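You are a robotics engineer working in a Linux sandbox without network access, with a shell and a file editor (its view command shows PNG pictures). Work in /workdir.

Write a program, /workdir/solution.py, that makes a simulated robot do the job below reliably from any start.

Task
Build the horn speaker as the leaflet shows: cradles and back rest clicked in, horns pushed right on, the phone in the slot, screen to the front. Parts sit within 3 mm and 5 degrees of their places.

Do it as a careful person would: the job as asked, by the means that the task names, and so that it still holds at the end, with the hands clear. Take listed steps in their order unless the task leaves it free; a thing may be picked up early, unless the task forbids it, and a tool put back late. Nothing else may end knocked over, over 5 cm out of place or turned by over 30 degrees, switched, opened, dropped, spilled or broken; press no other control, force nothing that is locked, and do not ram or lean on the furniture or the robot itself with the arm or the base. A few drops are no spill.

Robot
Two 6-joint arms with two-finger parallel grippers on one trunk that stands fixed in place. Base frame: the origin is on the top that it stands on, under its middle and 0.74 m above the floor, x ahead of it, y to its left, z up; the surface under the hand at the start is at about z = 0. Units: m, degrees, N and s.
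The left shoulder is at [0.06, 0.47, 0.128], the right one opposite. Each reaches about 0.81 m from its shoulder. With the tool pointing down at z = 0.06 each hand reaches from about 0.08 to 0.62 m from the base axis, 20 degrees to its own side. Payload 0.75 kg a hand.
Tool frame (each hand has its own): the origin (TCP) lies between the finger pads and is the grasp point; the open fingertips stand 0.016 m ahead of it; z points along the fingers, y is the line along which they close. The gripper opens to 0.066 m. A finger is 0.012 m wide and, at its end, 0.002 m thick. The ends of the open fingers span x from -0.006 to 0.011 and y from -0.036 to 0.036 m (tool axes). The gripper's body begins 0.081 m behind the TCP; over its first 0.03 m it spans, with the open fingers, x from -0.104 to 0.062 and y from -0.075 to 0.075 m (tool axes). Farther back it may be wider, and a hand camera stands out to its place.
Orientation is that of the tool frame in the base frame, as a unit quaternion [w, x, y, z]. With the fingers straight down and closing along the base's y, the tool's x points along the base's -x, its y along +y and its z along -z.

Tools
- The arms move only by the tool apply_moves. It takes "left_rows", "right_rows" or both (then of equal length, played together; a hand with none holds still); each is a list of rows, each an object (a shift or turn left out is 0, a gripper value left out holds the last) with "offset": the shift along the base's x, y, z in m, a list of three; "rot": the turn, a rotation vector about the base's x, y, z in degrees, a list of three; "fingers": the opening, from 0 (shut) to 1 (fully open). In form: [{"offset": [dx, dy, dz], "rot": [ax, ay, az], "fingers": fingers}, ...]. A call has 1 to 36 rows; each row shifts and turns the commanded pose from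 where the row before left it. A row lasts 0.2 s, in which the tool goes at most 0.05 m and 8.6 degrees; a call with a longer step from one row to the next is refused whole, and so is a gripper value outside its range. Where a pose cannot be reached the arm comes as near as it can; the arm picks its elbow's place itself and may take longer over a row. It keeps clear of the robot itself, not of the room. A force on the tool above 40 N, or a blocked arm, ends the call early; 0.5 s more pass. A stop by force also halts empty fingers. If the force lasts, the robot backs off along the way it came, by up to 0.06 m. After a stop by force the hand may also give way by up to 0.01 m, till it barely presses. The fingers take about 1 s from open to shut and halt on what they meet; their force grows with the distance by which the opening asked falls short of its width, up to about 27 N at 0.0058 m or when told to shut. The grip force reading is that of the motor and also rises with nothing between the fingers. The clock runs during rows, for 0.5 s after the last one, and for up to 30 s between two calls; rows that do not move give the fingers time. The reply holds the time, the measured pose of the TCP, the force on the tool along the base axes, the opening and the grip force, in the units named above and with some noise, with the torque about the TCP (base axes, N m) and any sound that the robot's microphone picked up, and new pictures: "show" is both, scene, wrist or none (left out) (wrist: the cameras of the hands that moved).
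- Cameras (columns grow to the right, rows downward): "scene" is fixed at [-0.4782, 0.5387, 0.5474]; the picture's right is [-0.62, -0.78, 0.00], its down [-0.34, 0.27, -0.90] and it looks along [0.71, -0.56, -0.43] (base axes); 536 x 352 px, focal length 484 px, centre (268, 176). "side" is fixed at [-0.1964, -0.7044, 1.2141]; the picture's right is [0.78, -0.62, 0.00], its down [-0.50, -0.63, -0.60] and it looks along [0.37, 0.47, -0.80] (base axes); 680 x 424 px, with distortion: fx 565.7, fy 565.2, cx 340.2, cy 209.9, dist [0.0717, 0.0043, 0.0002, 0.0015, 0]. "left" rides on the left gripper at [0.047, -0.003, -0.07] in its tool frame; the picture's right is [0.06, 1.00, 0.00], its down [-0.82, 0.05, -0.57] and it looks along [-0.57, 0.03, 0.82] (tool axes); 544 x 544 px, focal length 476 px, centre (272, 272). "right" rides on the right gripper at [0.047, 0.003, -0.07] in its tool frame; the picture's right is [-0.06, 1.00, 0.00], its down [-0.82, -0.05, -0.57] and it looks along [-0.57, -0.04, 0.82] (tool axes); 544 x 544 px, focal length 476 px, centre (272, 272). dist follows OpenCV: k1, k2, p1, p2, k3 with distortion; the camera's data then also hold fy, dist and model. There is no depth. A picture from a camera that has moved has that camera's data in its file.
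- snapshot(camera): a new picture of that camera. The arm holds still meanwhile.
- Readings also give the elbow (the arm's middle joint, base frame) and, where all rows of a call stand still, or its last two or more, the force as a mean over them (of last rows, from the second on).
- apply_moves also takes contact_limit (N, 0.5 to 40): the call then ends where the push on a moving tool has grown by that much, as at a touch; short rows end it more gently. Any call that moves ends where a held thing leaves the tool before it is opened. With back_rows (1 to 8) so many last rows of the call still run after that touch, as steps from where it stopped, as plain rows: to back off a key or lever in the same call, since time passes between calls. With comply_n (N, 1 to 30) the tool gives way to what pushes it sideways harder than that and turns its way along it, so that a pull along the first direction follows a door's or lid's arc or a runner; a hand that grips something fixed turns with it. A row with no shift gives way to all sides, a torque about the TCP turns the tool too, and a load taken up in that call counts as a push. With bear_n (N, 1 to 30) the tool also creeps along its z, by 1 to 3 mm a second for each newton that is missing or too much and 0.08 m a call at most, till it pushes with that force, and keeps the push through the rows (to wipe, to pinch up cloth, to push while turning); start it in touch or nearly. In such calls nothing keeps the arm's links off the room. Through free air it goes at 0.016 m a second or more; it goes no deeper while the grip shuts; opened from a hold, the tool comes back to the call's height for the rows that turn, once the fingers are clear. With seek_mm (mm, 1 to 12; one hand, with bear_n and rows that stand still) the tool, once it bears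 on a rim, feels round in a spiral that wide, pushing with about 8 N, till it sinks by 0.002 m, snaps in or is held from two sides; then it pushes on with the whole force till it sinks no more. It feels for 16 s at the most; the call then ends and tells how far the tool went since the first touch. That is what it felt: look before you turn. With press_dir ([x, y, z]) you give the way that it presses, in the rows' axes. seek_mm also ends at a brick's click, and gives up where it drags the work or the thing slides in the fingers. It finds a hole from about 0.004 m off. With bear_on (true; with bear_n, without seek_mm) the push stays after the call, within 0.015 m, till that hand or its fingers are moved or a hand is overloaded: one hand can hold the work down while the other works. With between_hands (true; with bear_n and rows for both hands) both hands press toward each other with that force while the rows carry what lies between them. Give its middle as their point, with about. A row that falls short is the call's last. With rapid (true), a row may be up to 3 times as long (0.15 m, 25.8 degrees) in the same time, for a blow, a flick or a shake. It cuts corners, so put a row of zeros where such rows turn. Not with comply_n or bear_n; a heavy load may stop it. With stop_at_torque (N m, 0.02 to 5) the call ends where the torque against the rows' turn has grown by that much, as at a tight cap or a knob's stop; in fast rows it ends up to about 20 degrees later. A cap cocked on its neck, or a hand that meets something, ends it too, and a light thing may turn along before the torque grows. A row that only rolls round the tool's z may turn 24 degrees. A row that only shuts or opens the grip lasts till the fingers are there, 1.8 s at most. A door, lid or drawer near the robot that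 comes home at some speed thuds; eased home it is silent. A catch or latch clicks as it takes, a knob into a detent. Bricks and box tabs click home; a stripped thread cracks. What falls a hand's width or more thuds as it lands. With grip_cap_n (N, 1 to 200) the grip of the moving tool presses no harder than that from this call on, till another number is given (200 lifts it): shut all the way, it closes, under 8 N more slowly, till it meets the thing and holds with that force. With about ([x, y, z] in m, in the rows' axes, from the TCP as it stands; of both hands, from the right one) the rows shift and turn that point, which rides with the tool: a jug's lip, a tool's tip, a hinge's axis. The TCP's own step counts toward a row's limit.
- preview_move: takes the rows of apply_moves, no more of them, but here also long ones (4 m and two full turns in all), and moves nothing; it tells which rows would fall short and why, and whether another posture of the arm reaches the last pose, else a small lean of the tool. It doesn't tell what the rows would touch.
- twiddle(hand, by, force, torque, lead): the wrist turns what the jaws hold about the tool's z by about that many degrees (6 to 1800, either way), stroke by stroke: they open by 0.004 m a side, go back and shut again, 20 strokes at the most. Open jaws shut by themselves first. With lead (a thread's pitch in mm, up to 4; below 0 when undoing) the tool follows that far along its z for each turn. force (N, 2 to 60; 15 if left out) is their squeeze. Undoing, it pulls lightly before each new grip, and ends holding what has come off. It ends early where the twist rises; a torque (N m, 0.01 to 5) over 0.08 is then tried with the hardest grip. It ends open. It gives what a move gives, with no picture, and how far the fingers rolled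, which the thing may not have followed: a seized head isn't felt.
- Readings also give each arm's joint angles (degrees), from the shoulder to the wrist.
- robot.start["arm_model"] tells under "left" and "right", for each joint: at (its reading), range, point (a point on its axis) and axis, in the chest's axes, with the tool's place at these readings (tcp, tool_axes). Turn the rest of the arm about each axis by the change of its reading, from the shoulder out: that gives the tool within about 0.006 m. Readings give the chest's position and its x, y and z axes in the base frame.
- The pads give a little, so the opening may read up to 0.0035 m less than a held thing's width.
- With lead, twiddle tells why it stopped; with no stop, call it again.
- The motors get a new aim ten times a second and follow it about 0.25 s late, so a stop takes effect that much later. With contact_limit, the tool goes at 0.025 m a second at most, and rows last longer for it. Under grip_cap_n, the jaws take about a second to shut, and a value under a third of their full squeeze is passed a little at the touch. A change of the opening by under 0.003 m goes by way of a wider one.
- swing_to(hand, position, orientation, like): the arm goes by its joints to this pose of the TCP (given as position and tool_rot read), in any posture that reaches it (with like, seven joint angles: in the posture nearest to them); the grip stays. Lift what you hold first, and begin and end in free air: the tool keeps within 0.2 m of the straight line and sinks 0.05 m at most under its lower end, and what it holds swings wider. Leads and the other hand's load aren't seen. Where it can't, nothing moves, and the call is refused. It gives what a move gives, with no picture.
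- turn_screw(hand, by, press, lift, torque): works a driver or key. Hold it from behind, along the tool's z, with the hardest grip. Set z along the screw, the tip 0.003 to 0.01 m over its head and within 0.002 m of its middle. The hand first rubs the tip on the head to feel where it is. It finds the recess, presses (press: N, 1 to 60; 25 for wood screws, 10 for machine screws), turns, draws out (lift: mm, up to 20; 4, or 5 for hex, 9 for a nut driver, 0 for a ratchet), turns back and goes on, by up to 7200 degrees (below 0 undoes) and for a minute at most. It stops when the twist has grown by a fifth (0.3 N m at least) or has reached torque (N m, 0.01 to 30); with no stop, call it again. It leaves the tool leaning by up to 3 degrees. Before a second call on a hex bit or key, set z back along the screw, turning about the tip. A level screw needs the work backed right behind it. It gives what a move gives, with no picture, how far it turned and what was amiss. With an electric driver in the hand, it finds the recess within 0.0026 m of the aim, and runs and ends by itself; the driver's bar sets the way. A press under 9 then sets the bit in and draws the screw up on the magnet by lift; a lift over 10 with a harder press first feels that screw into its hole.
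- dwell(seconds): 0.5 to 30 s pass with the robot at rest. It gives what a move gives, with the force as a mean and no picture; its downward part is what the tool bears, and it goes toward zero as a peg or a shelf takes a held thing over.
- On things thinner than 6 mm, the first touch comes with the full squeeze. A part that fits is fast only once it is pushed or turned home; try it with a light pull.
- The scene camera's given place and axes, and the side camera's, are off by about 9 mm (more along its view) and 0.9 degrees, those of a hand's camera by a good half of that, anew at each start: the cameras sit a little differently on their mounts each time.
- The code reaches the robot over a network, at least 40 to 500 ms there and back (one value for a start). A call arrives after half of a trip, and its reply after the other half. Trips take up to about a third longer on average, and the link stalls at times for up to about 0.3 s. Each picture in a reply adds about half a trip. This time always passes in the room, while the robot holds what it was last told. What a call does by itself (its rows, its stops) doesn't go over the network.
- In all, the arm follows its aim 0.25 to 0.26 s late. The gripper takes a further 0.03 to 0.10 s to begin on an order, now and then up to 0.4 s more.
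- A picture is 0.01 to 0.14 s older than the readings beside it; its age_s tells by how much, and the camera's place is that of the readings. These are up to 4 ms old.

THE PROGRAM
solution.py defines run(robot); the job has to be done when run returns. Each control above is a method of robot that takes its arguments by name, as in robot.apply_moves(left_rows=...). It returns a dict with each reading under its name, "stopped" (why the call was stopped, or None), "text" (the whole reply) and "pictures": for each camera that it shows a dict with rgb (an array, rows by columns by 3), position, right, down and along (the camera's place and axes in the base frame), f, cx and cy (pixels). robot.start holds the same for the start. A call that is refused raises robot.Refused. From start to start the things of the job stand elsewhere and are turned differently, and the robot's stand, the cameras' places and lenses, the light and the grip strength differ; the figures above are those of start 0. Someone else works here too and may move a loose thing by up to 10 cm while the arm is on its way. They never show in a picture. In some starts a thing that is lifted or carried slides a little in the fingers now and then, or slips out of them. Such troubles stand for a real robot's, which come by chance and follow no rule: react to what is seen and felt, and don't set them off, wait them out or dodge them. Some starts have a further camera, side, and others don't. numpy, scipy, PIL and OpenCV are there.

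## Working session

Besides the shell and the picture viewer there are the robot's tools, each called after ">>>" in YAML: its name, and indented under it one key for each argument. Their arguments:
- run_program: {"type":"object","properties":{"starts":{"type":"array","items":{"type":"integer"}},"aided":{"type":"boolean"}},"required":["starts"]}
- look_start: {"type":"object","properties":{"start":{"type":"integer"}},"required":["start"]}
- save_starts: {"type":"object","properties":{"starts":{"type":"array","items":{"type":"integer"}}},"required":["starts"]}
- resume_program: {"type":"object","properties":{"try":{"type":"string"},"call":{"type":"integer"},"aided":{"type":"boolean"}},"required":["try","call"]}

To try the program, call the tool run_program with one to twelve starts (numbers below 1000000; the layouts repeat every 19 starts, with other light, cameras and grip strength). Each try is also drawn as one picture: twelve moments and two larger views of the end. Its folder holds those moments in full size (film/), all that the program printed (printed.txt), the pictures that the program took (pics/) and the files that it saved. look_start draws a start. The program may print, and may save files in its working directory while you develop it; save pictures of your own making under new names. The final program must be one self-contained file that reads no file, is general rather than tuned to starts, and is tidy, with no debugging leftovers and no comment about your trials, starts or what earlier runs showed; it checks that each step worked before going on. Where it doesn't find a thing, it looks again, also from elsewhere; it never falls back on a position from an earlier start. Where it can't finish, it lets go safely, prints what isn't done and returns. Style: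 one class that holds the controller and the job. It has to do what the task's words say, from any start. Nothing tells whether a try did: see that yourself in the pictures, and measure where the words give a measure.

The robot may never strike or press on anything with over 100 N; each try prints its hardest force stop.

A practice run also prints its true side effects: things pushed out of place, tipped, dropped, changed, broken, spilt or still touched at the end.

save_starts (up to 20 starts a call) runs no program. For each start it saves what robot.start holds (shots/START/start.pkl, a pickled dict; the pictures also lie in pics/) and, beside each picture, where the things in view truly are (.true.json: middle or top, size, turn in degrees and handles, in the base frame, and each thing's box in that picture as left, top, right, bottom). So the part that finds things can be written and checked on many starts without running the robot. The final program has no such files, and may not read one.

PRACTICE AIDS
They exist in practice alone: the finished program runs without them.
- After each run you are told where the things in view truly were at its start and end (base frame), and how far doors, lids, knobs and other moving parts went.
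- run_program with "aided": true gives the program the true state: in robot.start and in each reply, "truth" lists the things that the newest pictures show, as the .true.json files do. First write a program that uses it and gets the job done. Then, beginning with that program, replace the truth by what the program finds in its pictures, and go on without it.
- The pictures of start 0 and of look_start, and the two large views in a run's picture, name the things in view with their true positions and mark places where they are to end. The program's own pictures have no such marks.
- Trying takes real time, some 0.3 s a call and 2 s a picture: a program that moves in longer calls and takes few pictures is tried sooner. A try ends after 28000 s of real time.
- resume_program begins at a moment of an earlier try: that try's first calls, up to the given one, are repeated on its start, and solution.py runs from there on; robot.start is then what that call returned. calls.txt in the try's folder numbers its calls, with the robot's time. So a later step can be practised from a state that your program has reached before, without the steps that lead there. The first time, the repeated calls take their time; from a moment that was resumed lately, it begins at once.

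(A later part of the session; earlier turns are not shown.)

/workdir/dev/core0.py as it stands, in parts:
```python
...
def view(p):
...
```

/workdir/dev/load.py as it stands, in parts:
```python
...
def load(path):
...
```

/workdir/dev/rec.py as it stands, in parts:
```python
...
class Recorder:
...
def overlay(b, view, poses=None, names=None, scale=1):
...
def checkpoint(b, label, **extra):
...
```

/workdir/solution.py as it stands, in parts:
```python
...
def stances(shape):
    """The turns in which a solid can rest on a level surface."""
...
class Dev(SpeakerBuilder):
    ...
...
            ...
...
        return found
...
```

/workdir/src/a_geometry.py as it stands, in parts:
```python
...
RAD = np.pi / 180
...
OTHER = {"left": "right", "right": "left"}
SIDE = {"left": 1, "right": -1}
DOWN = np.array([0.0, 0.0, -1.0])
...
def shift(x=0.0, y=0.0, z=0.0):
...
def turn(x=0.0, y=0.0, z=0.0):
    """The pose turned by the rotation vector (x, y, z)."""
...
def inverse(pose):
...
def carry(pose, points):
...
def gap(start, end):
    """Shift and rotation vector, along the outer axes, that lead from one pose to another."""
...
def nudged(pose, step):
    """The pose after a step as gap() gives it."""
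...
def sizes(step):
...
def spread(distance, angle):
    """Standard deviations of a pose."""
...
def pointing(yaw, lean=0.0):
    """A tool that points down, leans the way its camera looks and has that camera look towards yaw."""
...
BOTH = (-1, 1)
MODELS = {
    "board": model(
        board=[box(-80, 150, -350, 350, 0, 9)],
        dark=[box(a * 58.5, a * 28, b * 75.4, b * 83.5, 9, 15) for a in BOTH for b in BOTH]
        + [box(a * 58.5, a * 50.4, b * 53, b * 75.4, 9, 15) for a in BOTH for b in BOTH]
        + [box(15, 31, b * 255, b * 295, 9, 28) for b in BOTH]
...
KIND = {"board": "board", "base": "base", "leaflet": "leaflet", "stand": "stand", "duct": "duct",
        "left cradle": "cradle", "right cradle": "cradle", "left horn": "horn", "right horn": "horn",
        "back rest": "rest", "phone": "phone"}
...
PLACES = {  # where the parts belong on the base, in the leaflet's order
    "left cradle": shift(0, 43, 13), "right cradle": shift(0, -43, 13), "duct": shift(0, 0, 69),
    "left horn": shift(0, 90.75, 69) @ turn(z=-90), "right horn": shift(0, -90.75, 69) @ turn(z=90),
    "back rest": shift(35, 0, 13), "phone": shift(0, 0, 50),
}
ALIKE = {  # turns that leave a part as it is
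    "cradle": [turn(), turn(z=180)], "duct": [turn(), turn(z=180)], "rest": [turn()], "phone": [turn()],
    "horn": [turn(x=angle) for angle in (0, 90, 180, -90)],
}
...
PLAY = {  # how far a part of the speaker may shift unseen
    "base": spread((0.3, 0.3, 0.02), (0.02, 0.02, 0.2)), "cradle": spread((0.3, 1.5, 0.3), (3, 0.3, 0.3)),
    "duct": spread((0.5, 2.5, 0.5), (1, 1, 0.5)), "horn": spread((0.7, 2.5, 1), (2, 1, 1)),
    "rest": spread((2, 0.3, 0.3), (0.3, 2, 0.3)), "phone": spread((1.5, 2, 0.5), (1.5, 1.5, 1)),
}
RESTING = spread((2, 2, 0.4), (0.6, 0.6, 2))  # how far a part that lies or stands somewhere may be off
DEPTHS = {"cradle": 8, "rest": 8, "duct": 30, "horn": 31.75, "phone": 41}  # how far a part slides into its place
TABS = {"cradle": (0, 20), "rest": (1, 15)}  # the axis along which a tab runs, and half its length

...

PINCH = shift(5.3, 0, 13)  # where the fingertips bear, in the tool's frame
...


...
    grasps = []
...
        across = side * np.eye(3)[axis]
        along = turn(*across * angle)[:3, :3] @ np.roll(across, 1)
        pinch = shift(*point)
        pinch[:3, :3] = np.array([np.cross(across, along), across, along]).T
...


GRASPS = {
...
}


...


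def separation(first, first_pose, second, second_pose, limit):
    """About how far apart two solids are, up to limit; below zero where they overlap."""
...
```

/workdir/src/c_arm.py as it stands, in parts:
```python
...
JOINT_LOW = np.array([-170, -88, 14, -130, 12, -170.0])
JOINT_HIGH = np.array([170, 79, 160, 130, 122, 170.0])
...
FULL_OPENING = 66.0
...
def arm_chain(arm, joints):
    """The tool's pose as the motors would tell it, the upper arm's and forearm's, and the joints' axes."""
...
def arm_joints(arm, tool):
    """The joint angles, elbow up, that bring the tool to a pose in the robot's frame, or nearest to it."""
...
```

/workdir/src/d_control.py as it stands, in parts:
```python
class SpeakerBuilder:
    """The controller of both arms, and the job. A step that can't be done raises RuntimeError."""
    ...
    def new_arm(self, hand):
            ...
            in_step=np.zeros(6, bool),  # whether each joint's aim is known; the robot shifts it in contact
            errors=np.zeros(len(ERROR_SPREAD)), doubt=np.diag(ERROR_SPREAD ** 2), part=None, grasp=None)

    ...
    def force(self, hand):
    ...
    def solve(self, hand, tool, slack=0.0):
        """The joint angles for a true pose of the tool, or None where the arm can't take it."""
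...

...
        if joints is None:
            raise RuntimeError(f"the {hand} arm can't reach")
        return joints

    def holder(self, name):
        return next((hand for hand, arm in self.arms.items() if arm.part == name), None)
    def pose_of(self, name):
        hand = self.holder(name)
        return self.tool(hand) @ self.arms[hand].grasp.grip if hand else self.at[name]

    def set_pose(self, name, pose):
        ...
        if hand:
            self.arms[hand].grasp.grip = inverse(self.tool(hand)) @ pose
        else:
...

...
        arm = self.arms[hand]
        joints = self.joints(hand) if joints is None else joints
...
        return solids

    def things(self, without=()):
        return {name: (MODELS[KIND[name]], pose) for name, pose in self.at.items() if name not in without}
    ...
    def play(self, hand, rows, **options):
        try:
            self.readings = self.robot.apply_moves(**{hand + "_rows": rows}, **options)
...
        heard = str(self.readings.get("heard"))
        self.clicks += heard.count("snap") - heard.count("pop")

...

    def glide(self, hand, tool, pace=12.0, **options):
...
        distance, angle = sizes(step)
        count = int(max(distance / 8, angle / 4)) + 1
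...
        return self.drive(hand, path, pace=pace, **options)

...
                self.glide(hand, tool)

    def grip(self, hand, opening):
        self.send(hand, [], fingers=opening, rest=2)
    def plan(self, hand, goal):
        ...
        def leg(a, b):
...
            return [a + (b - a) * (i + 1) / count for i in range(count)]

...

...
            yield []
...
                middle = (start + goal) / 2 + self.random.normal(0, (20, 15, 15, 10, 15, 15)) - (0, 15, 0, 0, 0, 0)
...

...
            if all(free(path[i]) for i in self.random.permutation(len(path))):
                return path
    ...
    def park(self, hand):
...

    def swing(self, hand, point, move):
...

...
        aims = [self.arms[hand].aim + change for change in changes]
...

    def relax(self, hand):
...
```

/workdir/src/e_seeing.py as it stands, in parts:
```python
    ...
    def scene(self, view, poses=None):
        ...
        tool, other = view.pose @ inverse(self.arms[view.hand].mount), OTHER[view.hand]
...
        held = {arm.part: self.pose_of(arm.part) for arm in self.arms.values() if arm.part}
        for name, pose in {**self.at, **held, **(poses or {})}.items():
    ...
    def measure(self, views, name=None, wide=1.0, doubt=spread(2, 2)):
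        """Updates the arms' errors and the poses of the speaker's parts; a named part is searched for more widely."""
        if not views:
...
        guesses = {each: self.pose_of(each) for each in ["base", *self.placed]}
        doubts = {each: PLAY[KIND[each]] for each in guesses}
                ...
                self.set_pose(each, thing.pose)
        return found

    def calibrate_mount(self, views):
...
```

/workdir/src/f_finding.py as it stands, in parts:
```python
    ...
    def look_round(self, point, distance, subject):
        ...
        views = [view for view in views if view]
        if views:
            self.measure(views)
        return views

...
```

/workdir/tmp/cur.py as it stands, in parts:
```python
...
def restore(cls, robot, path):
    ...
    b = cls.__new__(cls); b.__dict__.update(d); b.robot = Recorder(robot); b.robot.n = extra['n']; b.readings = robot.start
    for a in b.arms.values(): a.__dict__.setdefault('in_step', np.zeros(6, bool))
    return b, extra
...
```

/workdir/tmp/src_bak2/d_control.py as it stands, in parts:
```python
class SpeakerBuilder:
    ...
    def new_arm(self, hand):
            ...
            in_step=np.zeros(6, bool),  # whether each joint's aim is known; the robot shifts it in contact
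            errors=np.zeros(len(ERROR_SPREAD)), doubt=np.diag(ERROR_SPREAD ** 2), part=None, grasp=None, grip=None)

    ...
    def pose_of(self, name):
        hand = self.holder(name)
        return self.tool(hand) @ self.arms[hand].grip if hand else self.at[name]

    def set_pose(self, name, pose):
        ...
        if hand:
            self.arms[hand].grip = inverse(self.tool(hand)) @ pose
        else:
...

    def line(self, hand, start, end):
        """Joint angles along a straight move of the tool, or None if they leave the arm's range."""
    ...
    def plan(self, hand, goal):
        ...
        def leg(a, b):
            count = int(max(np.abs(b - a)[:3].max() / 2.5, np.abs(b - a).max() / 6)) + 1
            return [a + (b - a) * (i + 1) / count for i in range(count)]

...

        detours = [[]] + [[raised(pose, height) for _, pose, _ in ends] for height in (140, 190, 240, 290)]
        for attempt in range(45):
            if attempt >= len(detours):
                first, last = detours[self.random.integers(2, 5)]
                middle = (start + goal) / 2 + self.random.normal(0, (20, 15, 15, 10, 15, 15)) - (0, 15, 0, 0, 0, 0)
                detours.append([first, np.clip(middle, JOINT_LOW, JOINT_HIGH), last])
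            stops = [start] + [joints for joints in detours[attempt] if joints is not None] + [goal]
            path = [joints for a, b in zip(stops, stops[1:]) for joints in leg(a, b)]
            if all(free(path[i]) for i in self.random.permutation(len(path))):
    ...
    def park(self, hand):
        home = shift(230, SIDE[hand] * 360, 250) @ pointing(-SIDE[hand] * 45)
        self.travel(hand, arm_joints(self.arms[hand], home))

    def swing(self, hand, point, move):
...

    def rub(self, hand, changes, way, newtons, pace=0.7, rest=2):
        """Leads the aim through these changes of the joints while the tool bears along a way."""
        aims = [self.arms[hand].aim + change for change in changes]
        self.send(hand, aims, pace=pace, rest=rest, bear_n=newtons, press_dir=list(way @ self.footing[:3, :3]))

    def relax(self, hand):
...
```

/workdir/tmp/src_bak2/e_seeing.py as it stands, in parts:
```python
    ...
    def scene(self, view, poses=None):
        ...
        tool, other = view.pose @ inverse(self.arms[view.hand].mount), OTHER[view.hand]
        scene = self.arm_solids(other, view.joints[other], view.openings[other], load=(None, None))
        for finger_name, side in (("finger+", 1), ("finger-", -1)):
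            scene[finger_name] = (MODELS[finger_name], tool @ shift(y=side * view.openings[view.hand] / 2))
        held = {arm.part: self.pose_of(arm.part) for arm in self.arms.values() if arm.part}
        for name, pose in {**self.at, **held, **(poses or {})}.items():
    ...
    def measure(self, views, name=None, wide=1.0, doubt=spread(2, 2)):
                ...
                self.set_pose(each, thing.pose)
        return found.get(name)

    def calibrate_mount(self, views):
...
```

```bash
cd /workdir
cat > src/g_handling.py <<'E'

    # ---------------------------------------------------------------------------- choosing a hold

    def strain(self, hand, tool):
        """How awkward a pose of the tool is for the arm; infinite where it can't be taken."""
        joints = self.solve(hand, tool) if tool[2, 2] < -0.3 else None
        if joints is None:
            return np.inf
        lean = np.arccos(np.clip(-tool[2, 2], -1, 1)) / RAD
        tight = np.minimum(joints - JOINT_LOW, JOINT_HIGH - joints)
        return (lean / 25) ** 2 + (np.clip(1 - tight / 25, 0, 1) ** 2).sum() * 3 + abs(joints[5]) / 200

    def holds(self, poses, grasps, hands=HANDS):
        """The ways in which the arms could hold a part at one of these poses, if there is room."""
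        holds = [SimpleNamespace(hand=hand, pose=pose, grasp=grasp, opening=None,
                                 cost=grasp.cost + self.strain(hand, pose @ inverse(grasp.grip)))
                 for hand, pose, grasp in itertools.product(hands, poses, grasps)]
        return [hold for hold in holds if hold.cost < 15]

    def check_room(self, name, hold):
        """Finds the opening with which the hand best fits round the part; the less room, the higher the cost."""
        if hold.opening is not None:
            return
        hand, width, tool = hold.hand, hold.grasp.width, hold.pose @ inverse(hold.grasp.grip)
        hold.opening, room = 0, 0
        joints, *ways = (self.solve(hand, pose) for pose in (tool, tool @ shift(z=-55), shift(z=50) @ tool))
        part = {name: (MODELS[KIND[name]], hold.pose)}
        if all(way is not None for way in ways) and self.clearance(hand_solids(tool, width + 3), part, 2) > 0.5:
            for opening in np.minimum(width + np.array([20, 14, 8]), FULL_OPENING):
                clear = self.clearance(self.arm_solids(hand, joints, opening, laden=False), self.things([name]), 8)
                room, hold.opening = max((room, hold.opening), (min(clear, (opening - width) / 2), opening))
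                if clear >= 8:
                    break
        hold.cost += max(6 - room, 0) / 1.5 if room > 1.2 else np.inf

    def meeting(self, name, take, put):
        """A pose in the air at which one hand can take a part over from the other, or None."""
        holds = sorted((take, put), key=lambda hold: hold.hand)
        left, right = (inverse(hold.grasp.grip) for hold in holds)
        if left[:3, 2] @ right[:3, 2] < -0.55:
            return None
        for backs in ((0, 0), (0, -25), (-25, 0)):
            hands = [hand_solids(shift(z=999) @ tool @ shift(z=back), min(hold.grasp.width + 16, FULL_OPENING))
                     for tool, back, hold in zip((left, right), backs, holds)]
            if self.clearance(*hands, 8) < 7:
                return None
        wrists = carry(left, (0, 0, -150)) - carry(right, (0, 0, -150))
        level = np.eye(4)
        level[:3, :3] = Rotation.align_vectors(
            [DOWN, (0, 1, 0)], [left[:3, 2] + right[:3, 2], wrists / np.linalg.norm(wrists)], (20, 1))[0].as_matrix()
        for yaw in (0, 20, -20, 40, -40):
            pose = self.footing @ shift(190, 0, 260) @ turn(z=yaw) @ level @ shift(*-MODELS[KIND[name]].middle)
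            tools = [(hand, pose @ tool @ shift(z=back))
                     for hand, tool in zip(HANDS, (left, right)) for back in (0, -55)]
            if all(self.strain(hand, tool) < 10 for hand, tool in tools) and all(
                    self.clearance(self.arm_solids(hand, self.solve(hand, tool), laden=False), self.things([name])) > 15
                    for hand, tool in tools):
                return pose
        return None

    def choose_route(self, name):
        """The best holds to take a part and to put it in its place, and where it changes hands, if it does."""
        grasps, hand = GRASPS[KIND[name]], self.holder(name)
        places = [self.at["base"] @ PLACES[name] @ alike for alike in ALIKE[KIND[name]]]
        if hand:
            grasp = self.arms[hand].grasp
            takes = [SimpleNamespace(hand=hand, grasp=grasp, opening=0, cost=0)]
            puts = self.holds(places, [grasp], [hand]) + self.holds(places, grasps, [OTHER[hand]])
        else:
            takes, puts = self.holds([self.at[name]], grasps), self.holds(places, grasps)

        def cost(take, put):
            return take.cost / 2 + put.cost + HAND_OVER_COST * (take.hand != put.hand)

        routes = [(cost(take, put), take, put) for take, put in itertools.product(takes, puts)
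                  if take.hand != put.hand or take.grasp is put.grasp]
        best, least = None, np.inf
        for bound, take, put in sorted(routes, key=lambda route: route[0])[:30000]:
            if bound >= least:
                break
            for hold in (take, put):
                if cost(take, put) < least:
                    self.check_room(name, hold)
            if cost(take, put) < least:
                meeting = None if take.hand == put.hand else self.meeting(name, take, put)
                if take.hand == put.hand or meeting is not None:
                    best, least = (take, put, meeting), cost(take, put)
        return best

    # ---------------------------------------------------------------------- taking and letting go

    def reach_for(self, name, hold, doubt=RESTING):
        """Brings the open hand up to a part and measures the part from there."""
        hand = hold.hand
        self.travel(hand, self.reachable(hand, self.pose_of(name) @ inverse(hold.grasp.grip) @ shift(z=-55)),
                    fingers=FULL_OPENING)
        giver = [self.photograph(OTHER[hand])] if self.holder(name) else []
        return self.measure([self.look(hand), *giver], name, doubt=doubt)[name]

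    def take_hold(self, name, hold):
        hand, width = hold.hand, hold.grasp.width
        pose = self.pose_of(name)
        tool = pose @ inverse(hold.grasp.grip)
        self.grip(hand, hold.opening)
        self.settle(hand, tool @ shift(z=-35), within=1.5)
        for _ in range(3):
            if not self.glide(hand, tool, contact_limit=10):
                break
        else:
            raise RuntimeError(f"the {hand} hand met something on its way to the {name}")
        self.settle(hand, tool, within=1.2)
        self.grip(hand, 0)
        if not width - 4.5 < self.opening(hand) < width + 1.5:
            self.grip(hand, hold.opening)
            raise RuntimeError(f"the fingers missed the {name}")
        self.at.pop(name, None)
        self.arms[hand].part = name
        self.arms[hand].grasp = SimpleNamespace(grip=inverse(self.tool(hand)) @ pose, width=width, cost=0)

    def pick(self, name, hold):
        """Makes sure that a part is still there, takes it and lifts it clear."""
        self.last_seen[name] = carry(hold.pose, MODELS[KIND[name]].middle)
        found = self.reach_for(name, hold)
        self.note("pick", "%.2f" % found.share, found.count, gap(hold.pose, found.pose))
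        if not found.sure:
            del self.at[name]
            raise RuntimeError(f"the {name} isn't where it was")
        if max(sizes(gap(hold.pose, found.pose))) > 6:
            raise RuntimeError(f"the {name} has been moved")
        self.take_hold(name, hold)
        if self.glide(hold.hand, shift(z=50) @ self.tool(hold.hand)):
            raise RuntimeError(f"the {name} didn't come up freely")

    def hand_over(self, name, put, meeting):
        """Passes a part to the other hand, which takes it as it has to be held at its place."""
        giver = OTHER[put.hand]
        self.park(put.hand)
        self.travel(giver, self.reachable(giver, meeting @ inverse(self.arms[giver].grasp.grip)))
        found = self.reach_for(name, put, spread(2, 2))
        self.note("meet", "%.2f" % found.share, found.count, gap(meeting, found.pose))
        if not found.sure:
            raise RuntimeError(f"it can't be made out how the {name} sits in the fingers")
        self.take_hold(name, SimpleNamespace(hand=put.hand, grasp=put.grasp, opening=put.grasp.width + 16))
        self.arms[giver].part = None
        self.grip(giver, self.arms[giver].grasp.width + 16)
        self.draw_back(giver)

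    def open_hand(self, hand, opening):
        arm = self.arms[hand]
        self.relax(hand)
        self.at[arm.part], arm.part = self.pose_of(arm.part), None
        self.grip(hand, opening)

    def draw_back(self, hand):
        self.glide(hand, self.tool(hand) @ shift(z=-55))

    def set_down(self, hand):
        """Lays what a hand holds on a free spot."""
        arm = self.arms[hand]
        name, shape, poses = arm.part, MODELS[KIND[arm.part]], []
        for stance, yaw, spot in itertools.product(stances(shape), range(0, 360, 45), FREE_SPOTS):
            pose = turn(z=yaw)
            pose[:3, :3] = pose[:3, :3] @ stance
            pose[:3, 3] = spot - np.r_[carry(pose, shape.middle)[:2], carry(pose, shape.corners)[:, 2].min() - 2]
            poses.append(pose)
        holds = self.holds(poses, [SimpleNamespace(grip=arm.grasp.grip, width=arm.grasp.width, cost=0)], [hand])
        for hold in sorted(holds, key=lambda hold: hold.cost + carry(hold.pose, shape.middle)[2] / 10):
            if self.clearance({name: (shape, shift(z=4) @ hold.pose)}, self.things()) > 5:
                self.check_room(name, hold)
                if np.isfinite(hold.cost):
                    break
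        else:
            raise RuntimeError(f"there is no room to lay the {name} down")
        self.park(OTHER[hand])
        self.travel(hand, self.reachable(hand, shift(z=50) @ hold.pose @ inverse(arm.grasp.grip)))
        self.bring(hand, hold.pose, contact_limit=6)
        self.open_hand(hand, hold.opening)
        self.draw_back(hand)
        self.last_seen[name] = carry(self.at.pop(name), shape.middle)

    # ----------------------------------------------------------------------------------- fitting

    def bring(self, hand, pose, pace=12.0, **options):
        """Moves the held part straight to a pose."""
        return self.glide(hand, pose @ inverse(self.arms[hand].grasp.grip), pace, **options)

    def present(self, hand, hover, place):
        """Holds a part ready near its place and measures how it sits in the fingers, from several sides."""
        arm, watcher = self.arms[hand], OTHER[hand]
        name, shape = arm.part, MODELS[KIND[arm.part]]
        distance, angle = sizes(gap(self.pose_of(name), hover))
        if distance > 30 or angle > 25:
            self.park(watcher)
            self.travel(hand, self.reachable(hand, shift(z=25) @ hover @ inverse(arm.grasp.grip)))
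        self.bring(hand, hover)
        placing = self.solve(hand, place @ inverse(arm.grasp.grip), slack=8)
        avoid = [self.arm_solids(hand, placing)] if placing is not None else []
        focus = carry(hover, shape.middle * (1, 1, 0.4))
        views = [self.look_at(watcher, focus, SIDE[hand] * yaw, 20, 210, avoid=avoid, subject=[name])
                 for yaw in ((90,) if KIND[name] == "horn" else (130, 50))]
        views = [view for view in views if view] + [self.photograph(hand)]
        g0 = arm.grasp.grip
        found = self.measure(views, name)[name]
        if not found.sure or found.share < 0.55:
            found = self.measure(views, name, wide=2.5)[name]
        self.note("present", "%.2f" % found.share, found.count, gap(g0, arm.grasp.grip), np.array([v.share for v in views]))
        if not found.sure:
            raise RuntimeError(f"it can't be made out how the {name} sits in the fingers")

    def glance(self, hand):
        """Measures the held part again with both cameras from where they are."""
        self.measure([self.look(OTHER[hand]), self.photograph(hand)], self.arms[hand].part)

    def plug(self, hand, place):
        """Puts a tab into its slot, one corner first, and presses it till it clicks. Tells if it did."""
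        name, grip, clicks = self.arms[hand].part, self.arms[hand].grasp.grip, self.clicks
        axis, half = TABS[KIND[name]]

        def tilted(way):
            return place @ shift(*(half - 3) * way) @ shift(z=8) @ turn(*np.cross((0, 0, 7), way)) @ shift(*-half * way)

        def trouble(way):
            tool = tilted(way) @ inverse(grip)
            room = self.clearance(hand_solids(shift(z=-3) @ tool, self.opening(hand)), self.things(), 12)
            return self.strain(hand, shift(z=15) @ tool) - room

        way = min((np.eye(3)[axis], -np.eye(3)[axis]), key=trouble)
        along, up = place[:3, :3] @ way, place[:3, 2]
        across = np.cross(up, along)
        corner = shift(*half * way)
        mouth = place @ corner @ shift(z=8)

        def tip():
            return (self.pose_of(name) @ corner)[:3, 3]

        def offset():
            return np.array([along, across, up]) @ (tip() - mouth[:3, 3])

        def sweep(reach):
            return [self.swing(hand, tip(), across * (side * reach - offset()[1])) for side in (1, -1, 0)]

        for height, pace in ((15, 12), (8, 3), (2, 3)):
            self.bring(hand, shift(*height * up) @ tilted(way), pace)
        self.note("above", offset())
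        self.rub(hand, [self.swing(hand, tip(), (-3 - offset()[0]) * along - offset()[1] * across)], 1, rest=6)
        for reach in (2.5, 3, 4, 5):
            self.note("touch", offset(), self.force(hand))
            if offset()[2] < -1.5 or offset()[0] > -0.5:
                break
            self.rub(hand, sweep(reach), 1 if offset()[2] < 1.5 else 2)
        if offset()[2] > -1.5:
            return False
        pushed = 0
        while offset()[0] < -0.4 and pushed < 6:
            push = self.flex(hand, tip(), 2 * along)
            self.rub(hand, [push / 2] + [push + change for change in sweep(1)], 1, pace=1.2)
            pushed += 2
            self.note("push", offset(), self.force(hand), gap(place, self.pose_of(name))[3:])
        part = self.pose_of(name) @ corner
        upright = nudged(part, np.r_[0, 0, 0, gap(part, mouth)[3:]]) @ inverse(grip @ corner)
        change = self.reachable(hand, upright) - self.joints(hand)
        self.rub(hand, [change * (i + 1) / 8 for i in range(8)] + [change + side for side in sweep(1)], 2, pace=1.2)
        self.note("upright", gap(place, self.pose_of(name)), self.force(hand), self.clicks)
        if gap(place, self.pose_of(name))[2] > 6 and self.clicks <= clicks:
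            return False
        self.rub(hand, [self.flex(hand, tip(), -pushed * along)], 3, pace=4)
        for newtons in (6, 10, 15):
            if self.clicks <= clicks:
                self.rub(hand, [], newtons, rest=8)
                self.note("press", gap(place, self.pose_of(name)), self.force(hand), self.clicks)
        if self.clicks <= clicks:
            self.glance(hand)
        return self.clicks > clicks or abs(gap(place, self.pose_of(name))[2]) < 1.2

    def lower(self, hand, place, depth, across):
        """Lowers a part into its place, feeling across where it catches. Tells if it got there."""
        name = self.arms[hand].part

        def offset():
            return self.pose_of(name)[:3, 3] - place[:3, 3]

        def sink(height, **options):
            aside = offset()[:2] * (np.abs(offset()[:2]) < 0.9)  # the arm can't correct less than this
            self.bring(hand, shift(*aside, height) @ place, **options)

        for above in (14, 8, 3):
            sink(depth + above, pace=4)
        self.note("above", gap(place, self.pose_of(name)))
        reaches = [4, 3, 2]
        for _ in range(16):
            before = offset()[2]
            sink(max(before - (7 if before > depth - 3 else 12), -1), pace=2, contact_limit=5)
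            self.note("slide", gap(place, self.pose_of(name)), self.force(hand), bool(self.readings["stopped"]), self.clicks)
            if offset()[2] < 1 or before - offset()[2] < 1.5:
                self.glance(hand)
                self.note("glance", gap(place, self.pose_of(name)))
                if offset()[2] < 1.8 or not reaches:
                    break
                if self.force(hand)[2] > 2 or self.readings["stopped"] or offset()[2] > depth - 3:
                    reach, point = reaches.pop(), self.pose_of(name)[:3, 3]
                    self.rub(hand, [self.swing(hand, point, across * (side * reach - across @ offset()))
                                    for side in (1, -1, 0)], 2)
                    self.note("feel", gap(place, self.pose_of(name)), self.force(hand), self.clicks)
        return offset()[2] < 2.5

    def slide_on(self, hand, place):
        """Slides a horn over the end of the duct, watching that the duct stays. Tells if it went on."""
        name, depth = self.arms[hand].part, DEPTHS["horn"]

        def seat():
            return self.place_for(name, place, "duct")

        def offset():
            return (inverse(seat()) @ self.pose_of(name))[:3, 3]

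        for out in (10, 5, 3, 3):
            self.bring(hand, seat() @ shift(-depth - out), pace=3)
            self.note("before", gap(seat(), self.pose_of(name)))
            if out == 3 and np.abs(offset()[1:]).max() < 1.1:
                break
        start = seat()
        for goal, lag in ((depth - 4, 2.5), (depth - 12, 5), (9, 6), (0.5, 7)):
            self.bring(hand, start @ shift(-goal), pace=2)
            self.glance(hand)
            self.note("on", goal, gap(seat(), self.pose_of(name)), self.at["duct"][:3, 3], self.force(hand), self.clicks)
            if -offset()[0] > goal + lag + max(0, (inverse(start) @ place)[0, 3]):
                break
        return -offset()[0] < 14

    def note(self, *words):
        print("  ", *words)
E
cat > src/h_job.py <<'E'

    # --------------------------------------------------------------------------------------- job

    def place_for(self, name, near, parent="base"):
        """Where a part belongs, as the base or the duct now stands, turned as like to a pose as it may be."""
        frame = self.at["base"]
        if parent == "duct":
            frame = self.pose_of("duct") @ inverse(inverse(frame) @ self.place_for("duct", self.pose_of("duct")))
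        places = [frame @ PLACES[name] @ alike for alike in ALIKE[KIND[name]]]
        return min(places, key=lambda place: sizes(gap(place, near))[1])

    def error(self, name, parent="base"):
        """How far a part's middle is shifted, and the part turned, from its place."""
        pose, middle = self.pose_of(name), shift(*MODELS[KIND[name]].middle)
        return gap(self.place_for(name, pose, parent) @ middle, pose @ middle)

    def is_on(self, name):
        """Whether a part sits on the speaker, if not yet exactly in its place."""
        if name not in self.at:
            return False
        error = self.error(name)
        slack = {"horn": 16, "duct": 7, "phone": 7}.get(KIND[name], 4)
        return abs(error[0]) < 5 and abs(error[1]) < slack and abs(error[2]) < 3.5 and sizes(error)[1] < 10

    def fetch(self, name):
        """Gets a part into a hand so that it can go into its place from there. Gives its hold at that place."""
        route = self.choose_route(name)
        if route is None:
            if self.holder(name):
                self.set_down(self.holder(name))
            self.at.pop(name, None)
            raise RuntimeError(f"the {name} can't be brought to its place as it lies")
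        take, put, meeting = route
        self.note(name, take.hand, put.hand, "cost %.1f %.1f" % (take.cost, put.cost), *[x for h in (take, put) for x in (carry(inverse(h.grasp.grip), PINCH[:3, 3]), inverse(h.grasp.grip)[:3, 2], h.opening)])
        if not self.holder(name):
            self.park(OTHER[take.hand])
            self.pick(name, take)
        if meeting is not None:
            self.hand_over(name, put, meeting)
        return put

    def insert(self, name):
        """Takes a part from wherever it is, puts it into its place and lets go of it."""
        put = self.fetch(name)
        hand, kind, grasp = put.hand, KIND[name], self.arms[put.hand].grasp
        way = put.pose[:3, 0] if kind == "horn" else DOWN
        hover = shift(*-way * (DEPTHS[kind] + 16)) @ shift(-12 if kind == "phone" else 0) @ put.pose
        grasp.cost += 2.5  # a grasp that fails again and again is given up for another
        self.present(hand, hover, put.pose)
        place = self.place_for(name, put.pose, "duct" if kind == "phone" else "base")
        holds = self.holds([place], [grasp], [hand])
        for hold in holds:
            self.check_room(name, hold)
        if not holds or not np.isfinite(holds[0].cost):
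            raise RuntimeError(f"the {name} has slid too far in the fingers")
        if kind in TABS:
            went_in = self.plug(hand, place)
        elif kind == "horn":
            went_in = self.slide_on(hand, place)
        else:
            went_in = self.lower(hand, place, DEPTHS[kind], place[:3, 1 if kind == "duct" else 0])
        if not went_in:
            self.relax(hand)
            out = way @ (self.pose_of(name) - hover)[:3, 3]
            self.bring(hand, shift(*-way * out) @ self.pose_of(name), pace=4)
            raise RuntimeError(f"the {name} didn't go into its place")
        self.open_hand(hand, holds[0].opening)
        self.last_seen[name] = place[:3, 3]
        self.draw_back(hand)

    def mount(self, name):
        """Sees to it that a part sits on the speaker."""
        if name not in self.at and not self.holder(name):
            self.hunt(name)
        if not self.is_on(name):
            self.insert(name)
            found = self.measure([self.look(hand) for hand in HANDS], name)[name]
            self.note("result", "%.2f" % found.share, self.error(name), "t %.0f" % self.readings["time_s"], "clicks", self.clicks)
            if not found.sure:
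                del self.at[name]
            if not self.is_on(name):
                raise RuntimeError(f"the {name} doesn't sit in its place")
        self.placed.append(name)

    def outward(self, hand, parent="base"):
        """How far the horn on a hand's side is from being right on."""
        return SIDE[hand] * self.error(hand + " horn", parent)[1]

    def horns_home(self, within):
        offsets = [self.outward(hand, parent) for hand in HANDS for parent in ("base", "duct")]
        return np.abs([*offsets, self.error("duct")[1]]).max() < within

    def press_horns(self):
        """Takes a horn in each hand and pushes both right on at once, with the duct in the middle."""
        for hand in HANDS:
            self.park(hand)
        for hand in HANDS:
            name = hand + " horn"
            upright = inverse(self.at["base"] @ PLACES[name]) @ self.place_for(name, self.at[name])
            grasp = SimpleNamespace(grip=PINCH @ inverse(shift(25, 0, 6) @ pointing(0, 28)) @ upright, width=50)
            hold = SimpleNamespace(hand=hand, grasp=grasp, opening=FULL_OPENING)
            self.reach_for(name, hold, PLAY["horn"])
            self.take_hold(name, hold)
        beyond = dict.fromkeys(HANDS, 0.0)
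        for attempt in range(7):
            self.measure([self.photograph(hand) for hand in HANDS])
            self.note("press", np.array([self.outward(h) for h in HANDS]), self.error("duct")[:3], *(self.force(h) for h in HANDS), self.clicks)
            if self.horns_home(0.9) or attempt == 6:
                break
            for hand in sorted(HANDS, key=self.outward, reverse=True):
                if abs(self.outward(hand)) > 0.5 or self.outward(hand, "duct") > 0.9:
                    lag = max(self.outward(hand), self.outward(hand, "duct"))
                    beyond[hand] = np.clip(beyond[hand] + 0.6 * lag * (attempt > 0), -2, 4)
                    place = self.place_for(hand + " horn", self.pose_of(hand + " horn"))
                    self.bring(hand, place @ shift(beyond[hand]), pace=2)
                    self.arms[hand].in_step[:] = False
        for hand in HANDS:
            self.open_hand(hand, FULL_OPENING)
        for hand in HANDS:
            self.draw_back(hand)

    def unlatched(self):
        return sum(KIND[name] in TABS for name in self.placed) - self.clicks

    def click_home(self, hand, name, newtons):
        """Presses on the duct or the back rest with a fingertip, to latch tabs that a nudge has unlatched."""
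        spot, yaw, lean = ((-17, 0, 91), 0, 30) if name == "duct" else ((38, 0, 139), -SIDE[hand] * 180, 20)
        spot = shift(*carry(self.at["base"], spot) + self.error(name)[:3])
        tool = spot @ pointing(yaw, lean) @ shift(-10.3, 0, -16)
        self.park(OTHER[hand])
        self.travel(hand, self.reachable(hand, tool @ shift(z=-55)), fingers=0)
        for height in (14, 8, 3):
            self.glide(hand, shift(z=height) @ tool, pace=4)
        for push in (2, newtons / 2, newtons):
            self.rub(hand, [], push, rest=8)
            self.note("click", hand, name, push, gap(tool, self.tool(hand))[:3], self.force(hand), self.clicks)
            if self.unlatched() <= 0:
                break
        self.glide(hand, shift(z=8) @ self.tool(hand), pace=8)
        self.draw_back(hand)
        self.note("off", self.clicks)

    def inspect(self):
        """Measures the speaker from all sides, and strikes off the parts that are no longer on it."""
        views = []
        for hand in HANDS:
            self.park(OTHER[hand])
            views += [self.look_at(hand, (0, 0, 65), -SIDE[hand] * yaw, 20, 220, subject=self.placed)
                      for yaw in (130, 50)]
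        views = [view for view in views if view]
        for name, found in self.measure(views).items():
            if name in self.placed and not found.sure:
                self.placed.remove(name)
                if self.measure(views, name, doubt=spread(3, 3))[name].sure:
                    self.placed.append(name)
                else:
                    del self.at[name]
        self.placed = [name for name in self.placed if self.is_on(name)]
        self.note("inspect", self.clicks, *("\n      %s %s" % (n, self.error(n)) for n in self.placed))

    def make_fast(self):
        """Pushes the horns right on and latches the tabs again, where that is needed."""
        self.inspect()
        if not {"duct", "left horn", "right horn"} <= set(self.placed):
            return
        for within in (1.5, 1.9, 2.2):
            if not self.horns_home(within):
                self.press_horns()
                self.inspect()
        for attempt in range(12):
            if self.unlatched() > 0:
                name = "back rest" if attempt % 3 == 2 and "back rest" in self.placed else "duct"
                self.click_home(HANDS[(attempt + 1) % 2], name, 6 + attempt / 2)

    def faults(self):
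        """What isn't done, in words."""
        faults = [f"the {name} isn't mounted" for name in PLACES if name not in self.placed]
        faults += [f"the {name} isn't quite in its place" for name in self.placed
                   if (np.array(sizes(self.error(name))) > (2.7, 4.5)).any()]
        return faults + ["a tab isn't clicked in"] * (self.unlatched() > 0)

    def recover(self):
        """Gets empty hands out of the work after a mishap."""
        for hand, arm in self.arms.items():
            if arm.part in self.placed:
                self.open_hand(hand, FULL_OPENING)
            obstacles = {**self.things(), **self.arm_solids(OTHER[hand])}
            if not arm.part and self.clearance(self.arm_solids(hand), obstacles) < 15:
                self.draw_back(hand)

    def persist(self, step, *arguments, attempts=3):
        for attempt in range(attempts):
            try:
                if attempt:
                    self.recover()
                return step(*arguments)
            except RuntimeError as trouble:
                if attempt == attempts - 1:
                    raise
                print(f"Trying again: {trouble}.")

    def build(self):
        self.persist(self.take_stock)
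        for _ in range(3):
            for name in PLACES:
                if name not in self.placed:
                    self.persist(self.mount, name, attempts=10)
                if name in ("right horn", "phone"):
                    self.persist(self.make_fast)
            self.persist(self.inspect)
            if not self.faults():
                break

    def finish(self, hand):
        """Leaves a hand empty and clear of the work."""
        if self.arms[hand].part:
            self.set_down(hand)
        self.park(hand)

    def work(self):
        for step, *arguments in ((self.build,), *((self.persist, self.finish, hand) for hand in HANDS)):
            try:
                step(*arguments)
            except RuntimeError as trouble:
                print(f"Giving up: {trouble}.")
        faults = self.faults()
        print("Not done: " + "; ".join(faults) + "." if faults else "The horn speaker is built.")


def run(robot):
    SpeakerBuilder(robot).work()
E
python3 - <<'E'
def sub(p,a,b,n=1):
    s=open(p).read(); assert s.count(a)>=1,(p,a); open(p,'w').write(s.replace(a,b))
A,C,D,E_,F='src/a_geometry.py','src/c_arm.py','src/d_control.py','src/e_seeing.py','src/f_finding.py'
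s=open(A).read()
i=s.index('GRASPS = {'); j=s.index('def separation')
s=s[:i]+'''FREE_SPOTS = [(x, b * y, z) for x, y, z in ((-20, 190, 9), (30, 170, 9), (-170, 230, 0)) for b in BOTH]

PINCH = shift(5.3, 0, 13)  # where the fingertips bear, in the tool's frame
HAND_OVER_COST = 8


def pinches(points, axis, width, cost):
    """Grasps from all sides at these points of a part, closing along an axis; grip is the part's pose in the tool."""
    grasps = []
    for point, angle, side in itertools.product(points, range(0, 360, 10), BOTH):
        across = side * np.eye(3)[axis]
        along = turn(*across * angle)[:3, :3] @ np.roll(across, 1)
        pinch = shift(*point)
        pinch[:3, :3] = np.array([np.cross(across, along), across, along]).T
        grasps.append(SimpleNamespace(grip=PINCH @ inverse(pinch), width=width, cost=cost))
    return grasps


GRASPS = {
    "cradle": pinches([(0, 0, 17)], 1, 6, 0) + pinches([(a * 12, 0, 19) for a in BOTH], 1, 6, 1.5)
    + pinches([(a * 30, 0, 48) for a in BOTH], 0, 15.5, 3),
    "duct": pinches([(0, 0, -2)], 0, 44, 0) + pinches([(0, b * 15, -2) for b in BOTH], 0, 44, 0.7)
    + [grasp for axis in (0, 2) for grasp in pinches([(0, b * 57, 0) for b in BOTH], axis, 44, 2.5)],
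    "horn": pinches([(26, 0, 0)], 1, 50, 0) + pinches([(26, 0, 0)], 2, 50, 0),
    "rest": [grasp for z in (35, 65, 80, 95, 112) for grasp in pinches([(0, 0, z)], 1, 44, abs(z - 65) / 30)],
    "phone": pinches([(0, 0, 98)], 0, 8, 0)
    + [grasp for z in (30, 70, 85, 105) for grasp in pinches([(0, 0, z)], 1, 58, 1 + abs(z - 75) / 30)],
}


def hand_solids(tool, opening):
    """The models and poses of a hand."""
    return {"hand": (MODELS["hand"], tool), "finger+": (MODELS["finger+"], tool @ shift(y=opening / 2)),
            "finger-": (MODELS["finger-"], tool @ shift(y=-opening / 2))}


'''+s[j:]
open(A,'w').write(s)
sub(C,"PINCH = shift(5.3, 0, 13)  # where the fingertips bear, in the tool's frame\n","")
sub(D,"part=None, grasp=None, grip=None)","part=None, grasp=None)")
sub(D,"self.tool(hand) @ self.arms[hand].grip if","self.tool(hand) @ self.arms[hand].grasp.grip if")
sub(D,"self.arms[hand].grip = inverse","self.arms[hand].grasp.grip = inverse")
s=open(D).read()
i=s.index('    def arm_solids'); j=s.index('    def things')
s=s[:i]+'''    def arm_solids(self, hand, joints=None, opening=None, laden=True):
        """The models and poses of an arm and of what it holds."""
        arm = self.arms[hand]
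        joints = self.joints(hand) if joints is None else joints
        tool = self.tool(hand, joints)
        solids = hand_solids(tool, self.opening(hand) if opening is None else opening)
        solids["forearm"] = (MODELS["link"], self.footing @ arm_chain(arm, joints).fore)
        if arm.part and laden:
            solids[arm.part] = (MODELS[KIND[arm.part]], tool @ arm.grasp.grip)
        return solids

'''+s[j:]
open(D,'w').write(s)
sub(D,'''    def holder(self, name):''','''    def reachable(self, hand, tool):
        joints = self.solve(hand, tool, slack=6)
        if joints is None:
            raise RuntimeError(f"the {hand} arm can't reach")
        return joints

    def holder(self, name):''')
s=open(D).read()
i=s.index('    def line(self'); j=s.index('    def grip(self')
s=s[:i]+'''    def glide(self, hand, tool, pace=12.0, **options):
        """Takes the tool straight to a pose."""
        start = self.tool(hand)
        step = gap(start, tool)
        distance, angle = sizes(step)
        count = int(max(distance / 8, angle / 4)) + 1
        path = [self.reachable(hand, nudged(start, step * (i + 1) / count)) for i in range(count)]
        return self.drive(hand, path, pace=pace, **options)

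    def settle(self, hand, tool, within):
        """Corrects the tool's pose until the fingertips lie about as near to their place as asked."""
        for _ in range(2):
            if max(sizes(gap(self.tool(hand) @ PINCH, tool @ PINCH))) > within:
                self.glide(hand, tool)

'''+s[j:]
open(D,'w').write(s)
sub(D,'''        detours = [[]] + [[raised(pose, height) for _, pose, _ in ends] for height in (140, 190, 240, 290)]
        for attempt in range(45):
            if attempt >= len(detours):
                first, last = detours[self.random.integers(2, 5)]
                middle = (start + goal) / 2 + self.random.normal(0, (20, 15, 15, 10, 15, 15)) - (0, 15, 0, 0, 0, 0)
                detours.append([first, np.clip(middle, JOINT_LOW, JOINT_HIGH), last])
            stops = [start] + [joints for joints in detours[attempt] if joints is not None] + [goal]
''','''        def detours():
            yield []
            for attempt in range(80):
                height, back = 140 + 50 * (attempt % 4), 60 * (attempt // 4 % 2)
                first, last = (pose @ shift(z=-back) for _, pose, _ in ends)
                middle = (start + goal) / 2 + self.random.normal(0, (20, 15, 15, 10, 15, 15)) - (0, 15, 0, 0, 0, 0)
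                yield [raised(first, 0), raised(first, height),
                       np.clip(middle, JOINT_LOW, JOINT_HIGH) if attempt >= 8 else None,
                       raised(last, height), raised(last, 0)]

        for detour in detours():
            stops = [start] + [joints for joints in detour if joints is not None] + [goal]
''')
sub(D,'''            count = int(max(np.abs(b - a)[:3].max() / 2.5, np.abs(b - a).max() / 6)) + 1
''','''            count = int(max(np.abs(b - a)[:3].max() / 2.5, np.abs(b - a).max() / 6) + 0.98)
''')
sub(D,"            path = [joints for a, b in zip(stops, stops[1:]) for joints in leg(a, b)]\n","            path = [joints for a, b in zip(stops, stops[1:]) for joints in leg(a, b)] or [goal]\n")
sub(D,'''        home = shift(230, SIDE[hand] * 360, 250) @ pointing(-SIDE[hand] * 45)
        self.travel(hand, arm_joints(self.arms[hand], home))
''','''        home = arm_joints(self.arms[hand], shift(230, SIDE[hand] * 360, 250) @ pointing(-SIDE[hand] * 45))
        if np.abs(home - self.joints(hand)).max() > 5:
            self.travel(hand, home)
''')
sub(D,'''    def rub(self, hand, changes, way, newtons, pace=0.7, rest=2):
        """Leads the aim through these changes of the joints while the tool bears along a way."""
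        aims = [self.arms[hand].aim + change for change in changes]
        self.send(hand, aims, pace=pace, rest=rest, bear_n=newtons, press_dir=list(way @ self.footing[:3, :3]))
''','''    def rub(self, hand, changes, newtons, pace=0.7, rest=2):
        """Leads the aim through these changes of the joints while the tool bears down."""
        aims = [self.arms[hand].aim + change for change in changes]
        self.send(hand, aims, pace=pace, rest=rest, bear_n=newtons, press_dir=list(DOWN))
''')
sub(D,'''        self.readings = self.robot.apply_moves(**{hand + "_rows": rows}, **options)
''','''        try:
            self.readings = self.robot.apply_moves(**{hand + "_rows": rows}, **options)
        except self.robot.Refused as refusal:
            raise RuntimeError(f"the robot refused a move ({refusal})") from refusal
''')
sub(E_,'''        scene = self.arm_solids(other, view.joints[other], view.openings[other], load=(None, None))
        for finger_name, side in (("finger+", 1), ("finger-", -1)):
            scene[finger_name] = (MODELS[finger_name], tool @ shift(y=side * view.openings[view.hand] / 2))
''','''        scene = self.arm_solids(other, view.joints[other], view.openings[other], laden=False)
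        own = hand_solids(tool, view.openings[view.hand])
        scene.update({"own " + name: own[name] for name in ("finger+", "finger-")})
''')
sub(E_,"        return found.get(name)\n","        return found\n")
sub(E_,'''        """Updates the arms' errors and the poses of the speaker's parts; a named part is searched for more widely."""
''','''        """Updates the arms' errors and the poses of the speaker's parts; a named part is searched for more widely."""
        if not views:
            raise RuntimeError("there is no room for a camera")
''')
sub(F,'''        if views:
            self.measure(views)
''','''        if views:
            self.measure(views)
''')
E
cat > dev/t1.py <<'E'
class Dev(SpeakerBuilder):
    tries = 0
    def ck(b, label):
        b.tries += 1; b.label = '%02d_' % b.tries + label.replace(' ', '_'); b.shots = 0
        checkpoint(b, b.label); print('   cpu %.0f' % time.process_time(), 't %.0f' % b.readings['time_s'])
    def measure(b, views, name=None, **kw):
        found = super().measure(views, name, **kw)
        if name and getattr(b, 'label', None) and (b.shots < 2 or not found[name].sure):
            b.shots += 1
            for i, v in enumerate(views): cv2.imwrite(f'm{b.label}_{b.robot.n}_{i}.jpg', overlay(b, v, {name: found[name].pose}, scale=1.5))
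        return found
    def play(b, hand, rows, **kw):
        super().play(hand, rows, **kw)
        if b.readings['stopped'] and 'as much as was asked' not in b.readings['stopped']: print('   STOP', b.robot.n, b.readings['stopped'][:150])
        h = b.readings.get('heard')
        if h and h.replace('snap', '').replace('pop', '').strip(', '): print('   HEARD', b.robot.n, h)
    def mount(b, name):
        b.ck(name); super().mount(name)
    def make_fast(b):
        b.ck('fast'); super().make_fast()
    def finish(b, hand):
        if hand == 'left': b.ck('end')
        super().finish(hand)
def run(robot):
    Dev(Recorder(robot)).work()
E
sed -i "s/    for a in b.arms.values(): a.__dict__.setdefault('in_step', np.zeros(6, bool))//" dev/rec.py
./build.sh dev/rec.py dev/t1.py; python3 -m pyflakes solution.py 2>&1 | head; grep -n "\.grip\b" src/*.py | grep -v "grasp\.grip\|self\.grip(" ; grep -n "load=" src/*.py
```

```text
python3.13: No module named pyflakes
```

```bash
cd /workdir && cat > tmp/routes.py <<'E'
import sys; sys.path.insert(0,'/workdir/dev')
from load import *
import time
rng=np.random.default_rng(int(sys.argv[1]) if len(sys.argv)>1 else 0)
cases=[('01_left_cradle','left cradle'),('03_duct','duct'),('04_left_horn','left horn'),('07_back_rest','back rest'),('11_phone','phone')]
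for ck,name in cases:
    b,e=load(f'runs/026_start9/ck_{ck}.pkl'); shape=MODELS[KIND[name]]
    def show(label):
        t=time.time(); r=b.choose_route(name)
        if r is None: print(name,label,'NONE %.1fs'%(time.time()-t)); return
        take,put,m=r
        print(name,label,take.hand,put.hand,'%.1f %.1f'%(take.cost,put.cost),*[x.round(1) for h in ((take,put) if m is not None else (put,)) for x in (carry(inverse(h.grasp.grip), PINCH[:3, 3]), inverse(h.grasp.grip)[:3, 2])],'%.1fs'%(time.time()-t))
    show('as is')
    S=stances(shape); H=[]
    for s in S:
        c=shape.corners@s.T; H.append((s@shape.middle)[2]-c[:,2].min())
    S=[s for s,h in zip(S,H) if h<min(H)+(25 if name=='left horn' else 13)]
    for k in range(6):
        while True:
            p=turn(z=rng.uniform(0,360)); p[:3,:3]=p[:3,:3]@S[rng.integers(len(S))]
            xy=rng.uniform((-50,-250),(90,250)); p[:3,3]=np.r_[xy,9]-np.r_[carry(p,shape.middle)[:2],carry(p,shape.corners)[:,2].min()]
            if b.clearance({name:(shape,shift(z=2)@p)},b.things([name]))>1.5: break
        b.at[name]=p; show(f'{xy.round()} up={p[2,:3].round(1)}')
E
python3 tmp/routes.py
```

```text
left cradle as is right right 0.4 0.4 [ 0.  0. 17.] [ 0.  0. -1.] 1.4s
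left cradle [ 81. 158.] up=[0. 1. 0.] NONE 1.8s
left cradle [  5. 195.] up=[0. 1. 0.] NONE 1.3s
left cradle [-16. 188.] up=[ 0. -1.  0.] NONE 1.7s
left cradle [  -3. -175.] up=[0. 1. 0.] NONE 1.6s
left cradle [ -22. -205.] up=[0. 1. 0.] NONE 1.2s
left cradle [  44. -150.] up=[0. 1. 0.] NONE 1.6s
duct as is left left 0.3 0.1 [ 0. -0. -2.] [ 0. -0. -1.] 1.5s
duct [ 50. 216.] up=[1. 0. 0.] left right 2.8 0.1 [ 0. 57.  0.] [-1.  0.  0.] [ 0. -0. -2.] [ 0. -0. -1.] 1.2s
duct [ 71. 241.] up=[-1.  0.  0.] left right 2.7 0.1 [  0. -57.   0.] [1. 0. 0.] [ 0.  0. -2.] [ 0.  0. -1.] 1.9s
duct [-12. 182.] up=[1. 0. 0.] left right 2.9 0.1 [ 0. 57.  0.] [-1.  0.  0.] [ 0. -0. -2.] [ 0. -0. -1.] 1.5s
duct [-24. 190.] up=[-0.  0. -1.] left right 5.8 0.7 [ 0. 57.  0.] [ 0.  -0.6  0.8] [ 0.  0. -2.] [ 0.  -0.3 -0.9] 3.4s
duct [ 84. 213.] up=[1. 0. 0.] left right 2.8 0.1 [ 0. 57.  0.] [-1.  0.  0.] [ 0. -0. -2.] [ 0. -0. -1.] 1.2s
duct [ 57. 208.] up=[-0.  0. -1.] right left 1.5 4.6 [ 0.  0. -2.] [ 0.  -0.5  0.9] [ 0. 57.  0.] [ 0.  -0.5 -0.9] 5.7s
left horn as is left left 0.3 0.1 [26.  0.  0.] [ 0.  0. -1.] 0.5s
left horn [-22. 154.] up=[-0.2  1.   0. ] left left 0.9 0.2 [26. -0.  0.] [ 0.2 -1.   0. ] 0.7s
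left horn [ 17. 157.] up=[-1.  0.  0.] NONE 0.8s
left horn [ -5. 148.] up=[-1.  0.  0.] NONE 1.0s
left horn [ 87. 172.] up=[-0.2  0.   1. ] left left 0.2 0.2 [26.  0.  0.] [ 0.2  0.  -1. ] 0.6s
left horn [ 87. 237.] up=[1. 0. 0.] left left 8.6 1.9 [26.  0.  0.] [-0.3  0.9  0. ] 0.7s
left horn [-33. 217.] up=[-0.2  0.   1. ] left left 0.8 0.1 [26.  0.  0.] [ 0.  0. -1.] 0.5s
back rest as is left left 1.3 1.4 [ 0.  0. 95.] [ 0.  0. -1.] 1.6s
back rest [ 65. 198.] up=[ 0.9 -0.3  0.2] left left 8.3 2.4 [-0.  0. 80.] [-0.2  0.  -1. ] 1.2s
back rest [-27. 192.] up=[1. 0. 0.] left right 1.4 1.3 [ 0.  0. 35.] [-1.  0. -0.] [ 0.  0. 95.] [ 0.  0. -1.] 1.9s
back rest [ 50. 108.] up=[ 0.3 -1.   0. ] NONE 0.5s
back rest [  5. 246.] up=[ 0.9 -0.3  0.2] left left 8.3 2.4 [-0.  0. 80.] [-0.2  0.  -1. ] 1.2s
back rest [ 50. 240.] up=[0.9 0.3 0.2] left left 8.3 2.4 [-0.  0. 80.] [-0.2  0.  -1. ] 1.2s
back rest [  59. -165.] up=[1. 0. 0.] right right 10.5 2.7 [-0.  0. 95.] [-0.5  0.  -0.9] 1.3s
phone as is right right 0.2 0.1 [ 0.  0. 98.] [ 0.  0. -1.] 0.8s
phone [ 50. 172.] up=[-1.  0.  0.] NONE 1.8s
phone [   4. -168.] up=[-1.  0.  0.] NONE 1.6s
phone [  41. -126.] up=[1. 0. 0.] NONE 1.6s
phone [ 12. 137.] up=[1. 0. 0.] NONE 2.9s
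phone [ 90. 138.] up=[1. 0. 0.] NONE 2.3s
phone [-13. 181.] up=[-1.  0.  0.] NONE 2.3s
```

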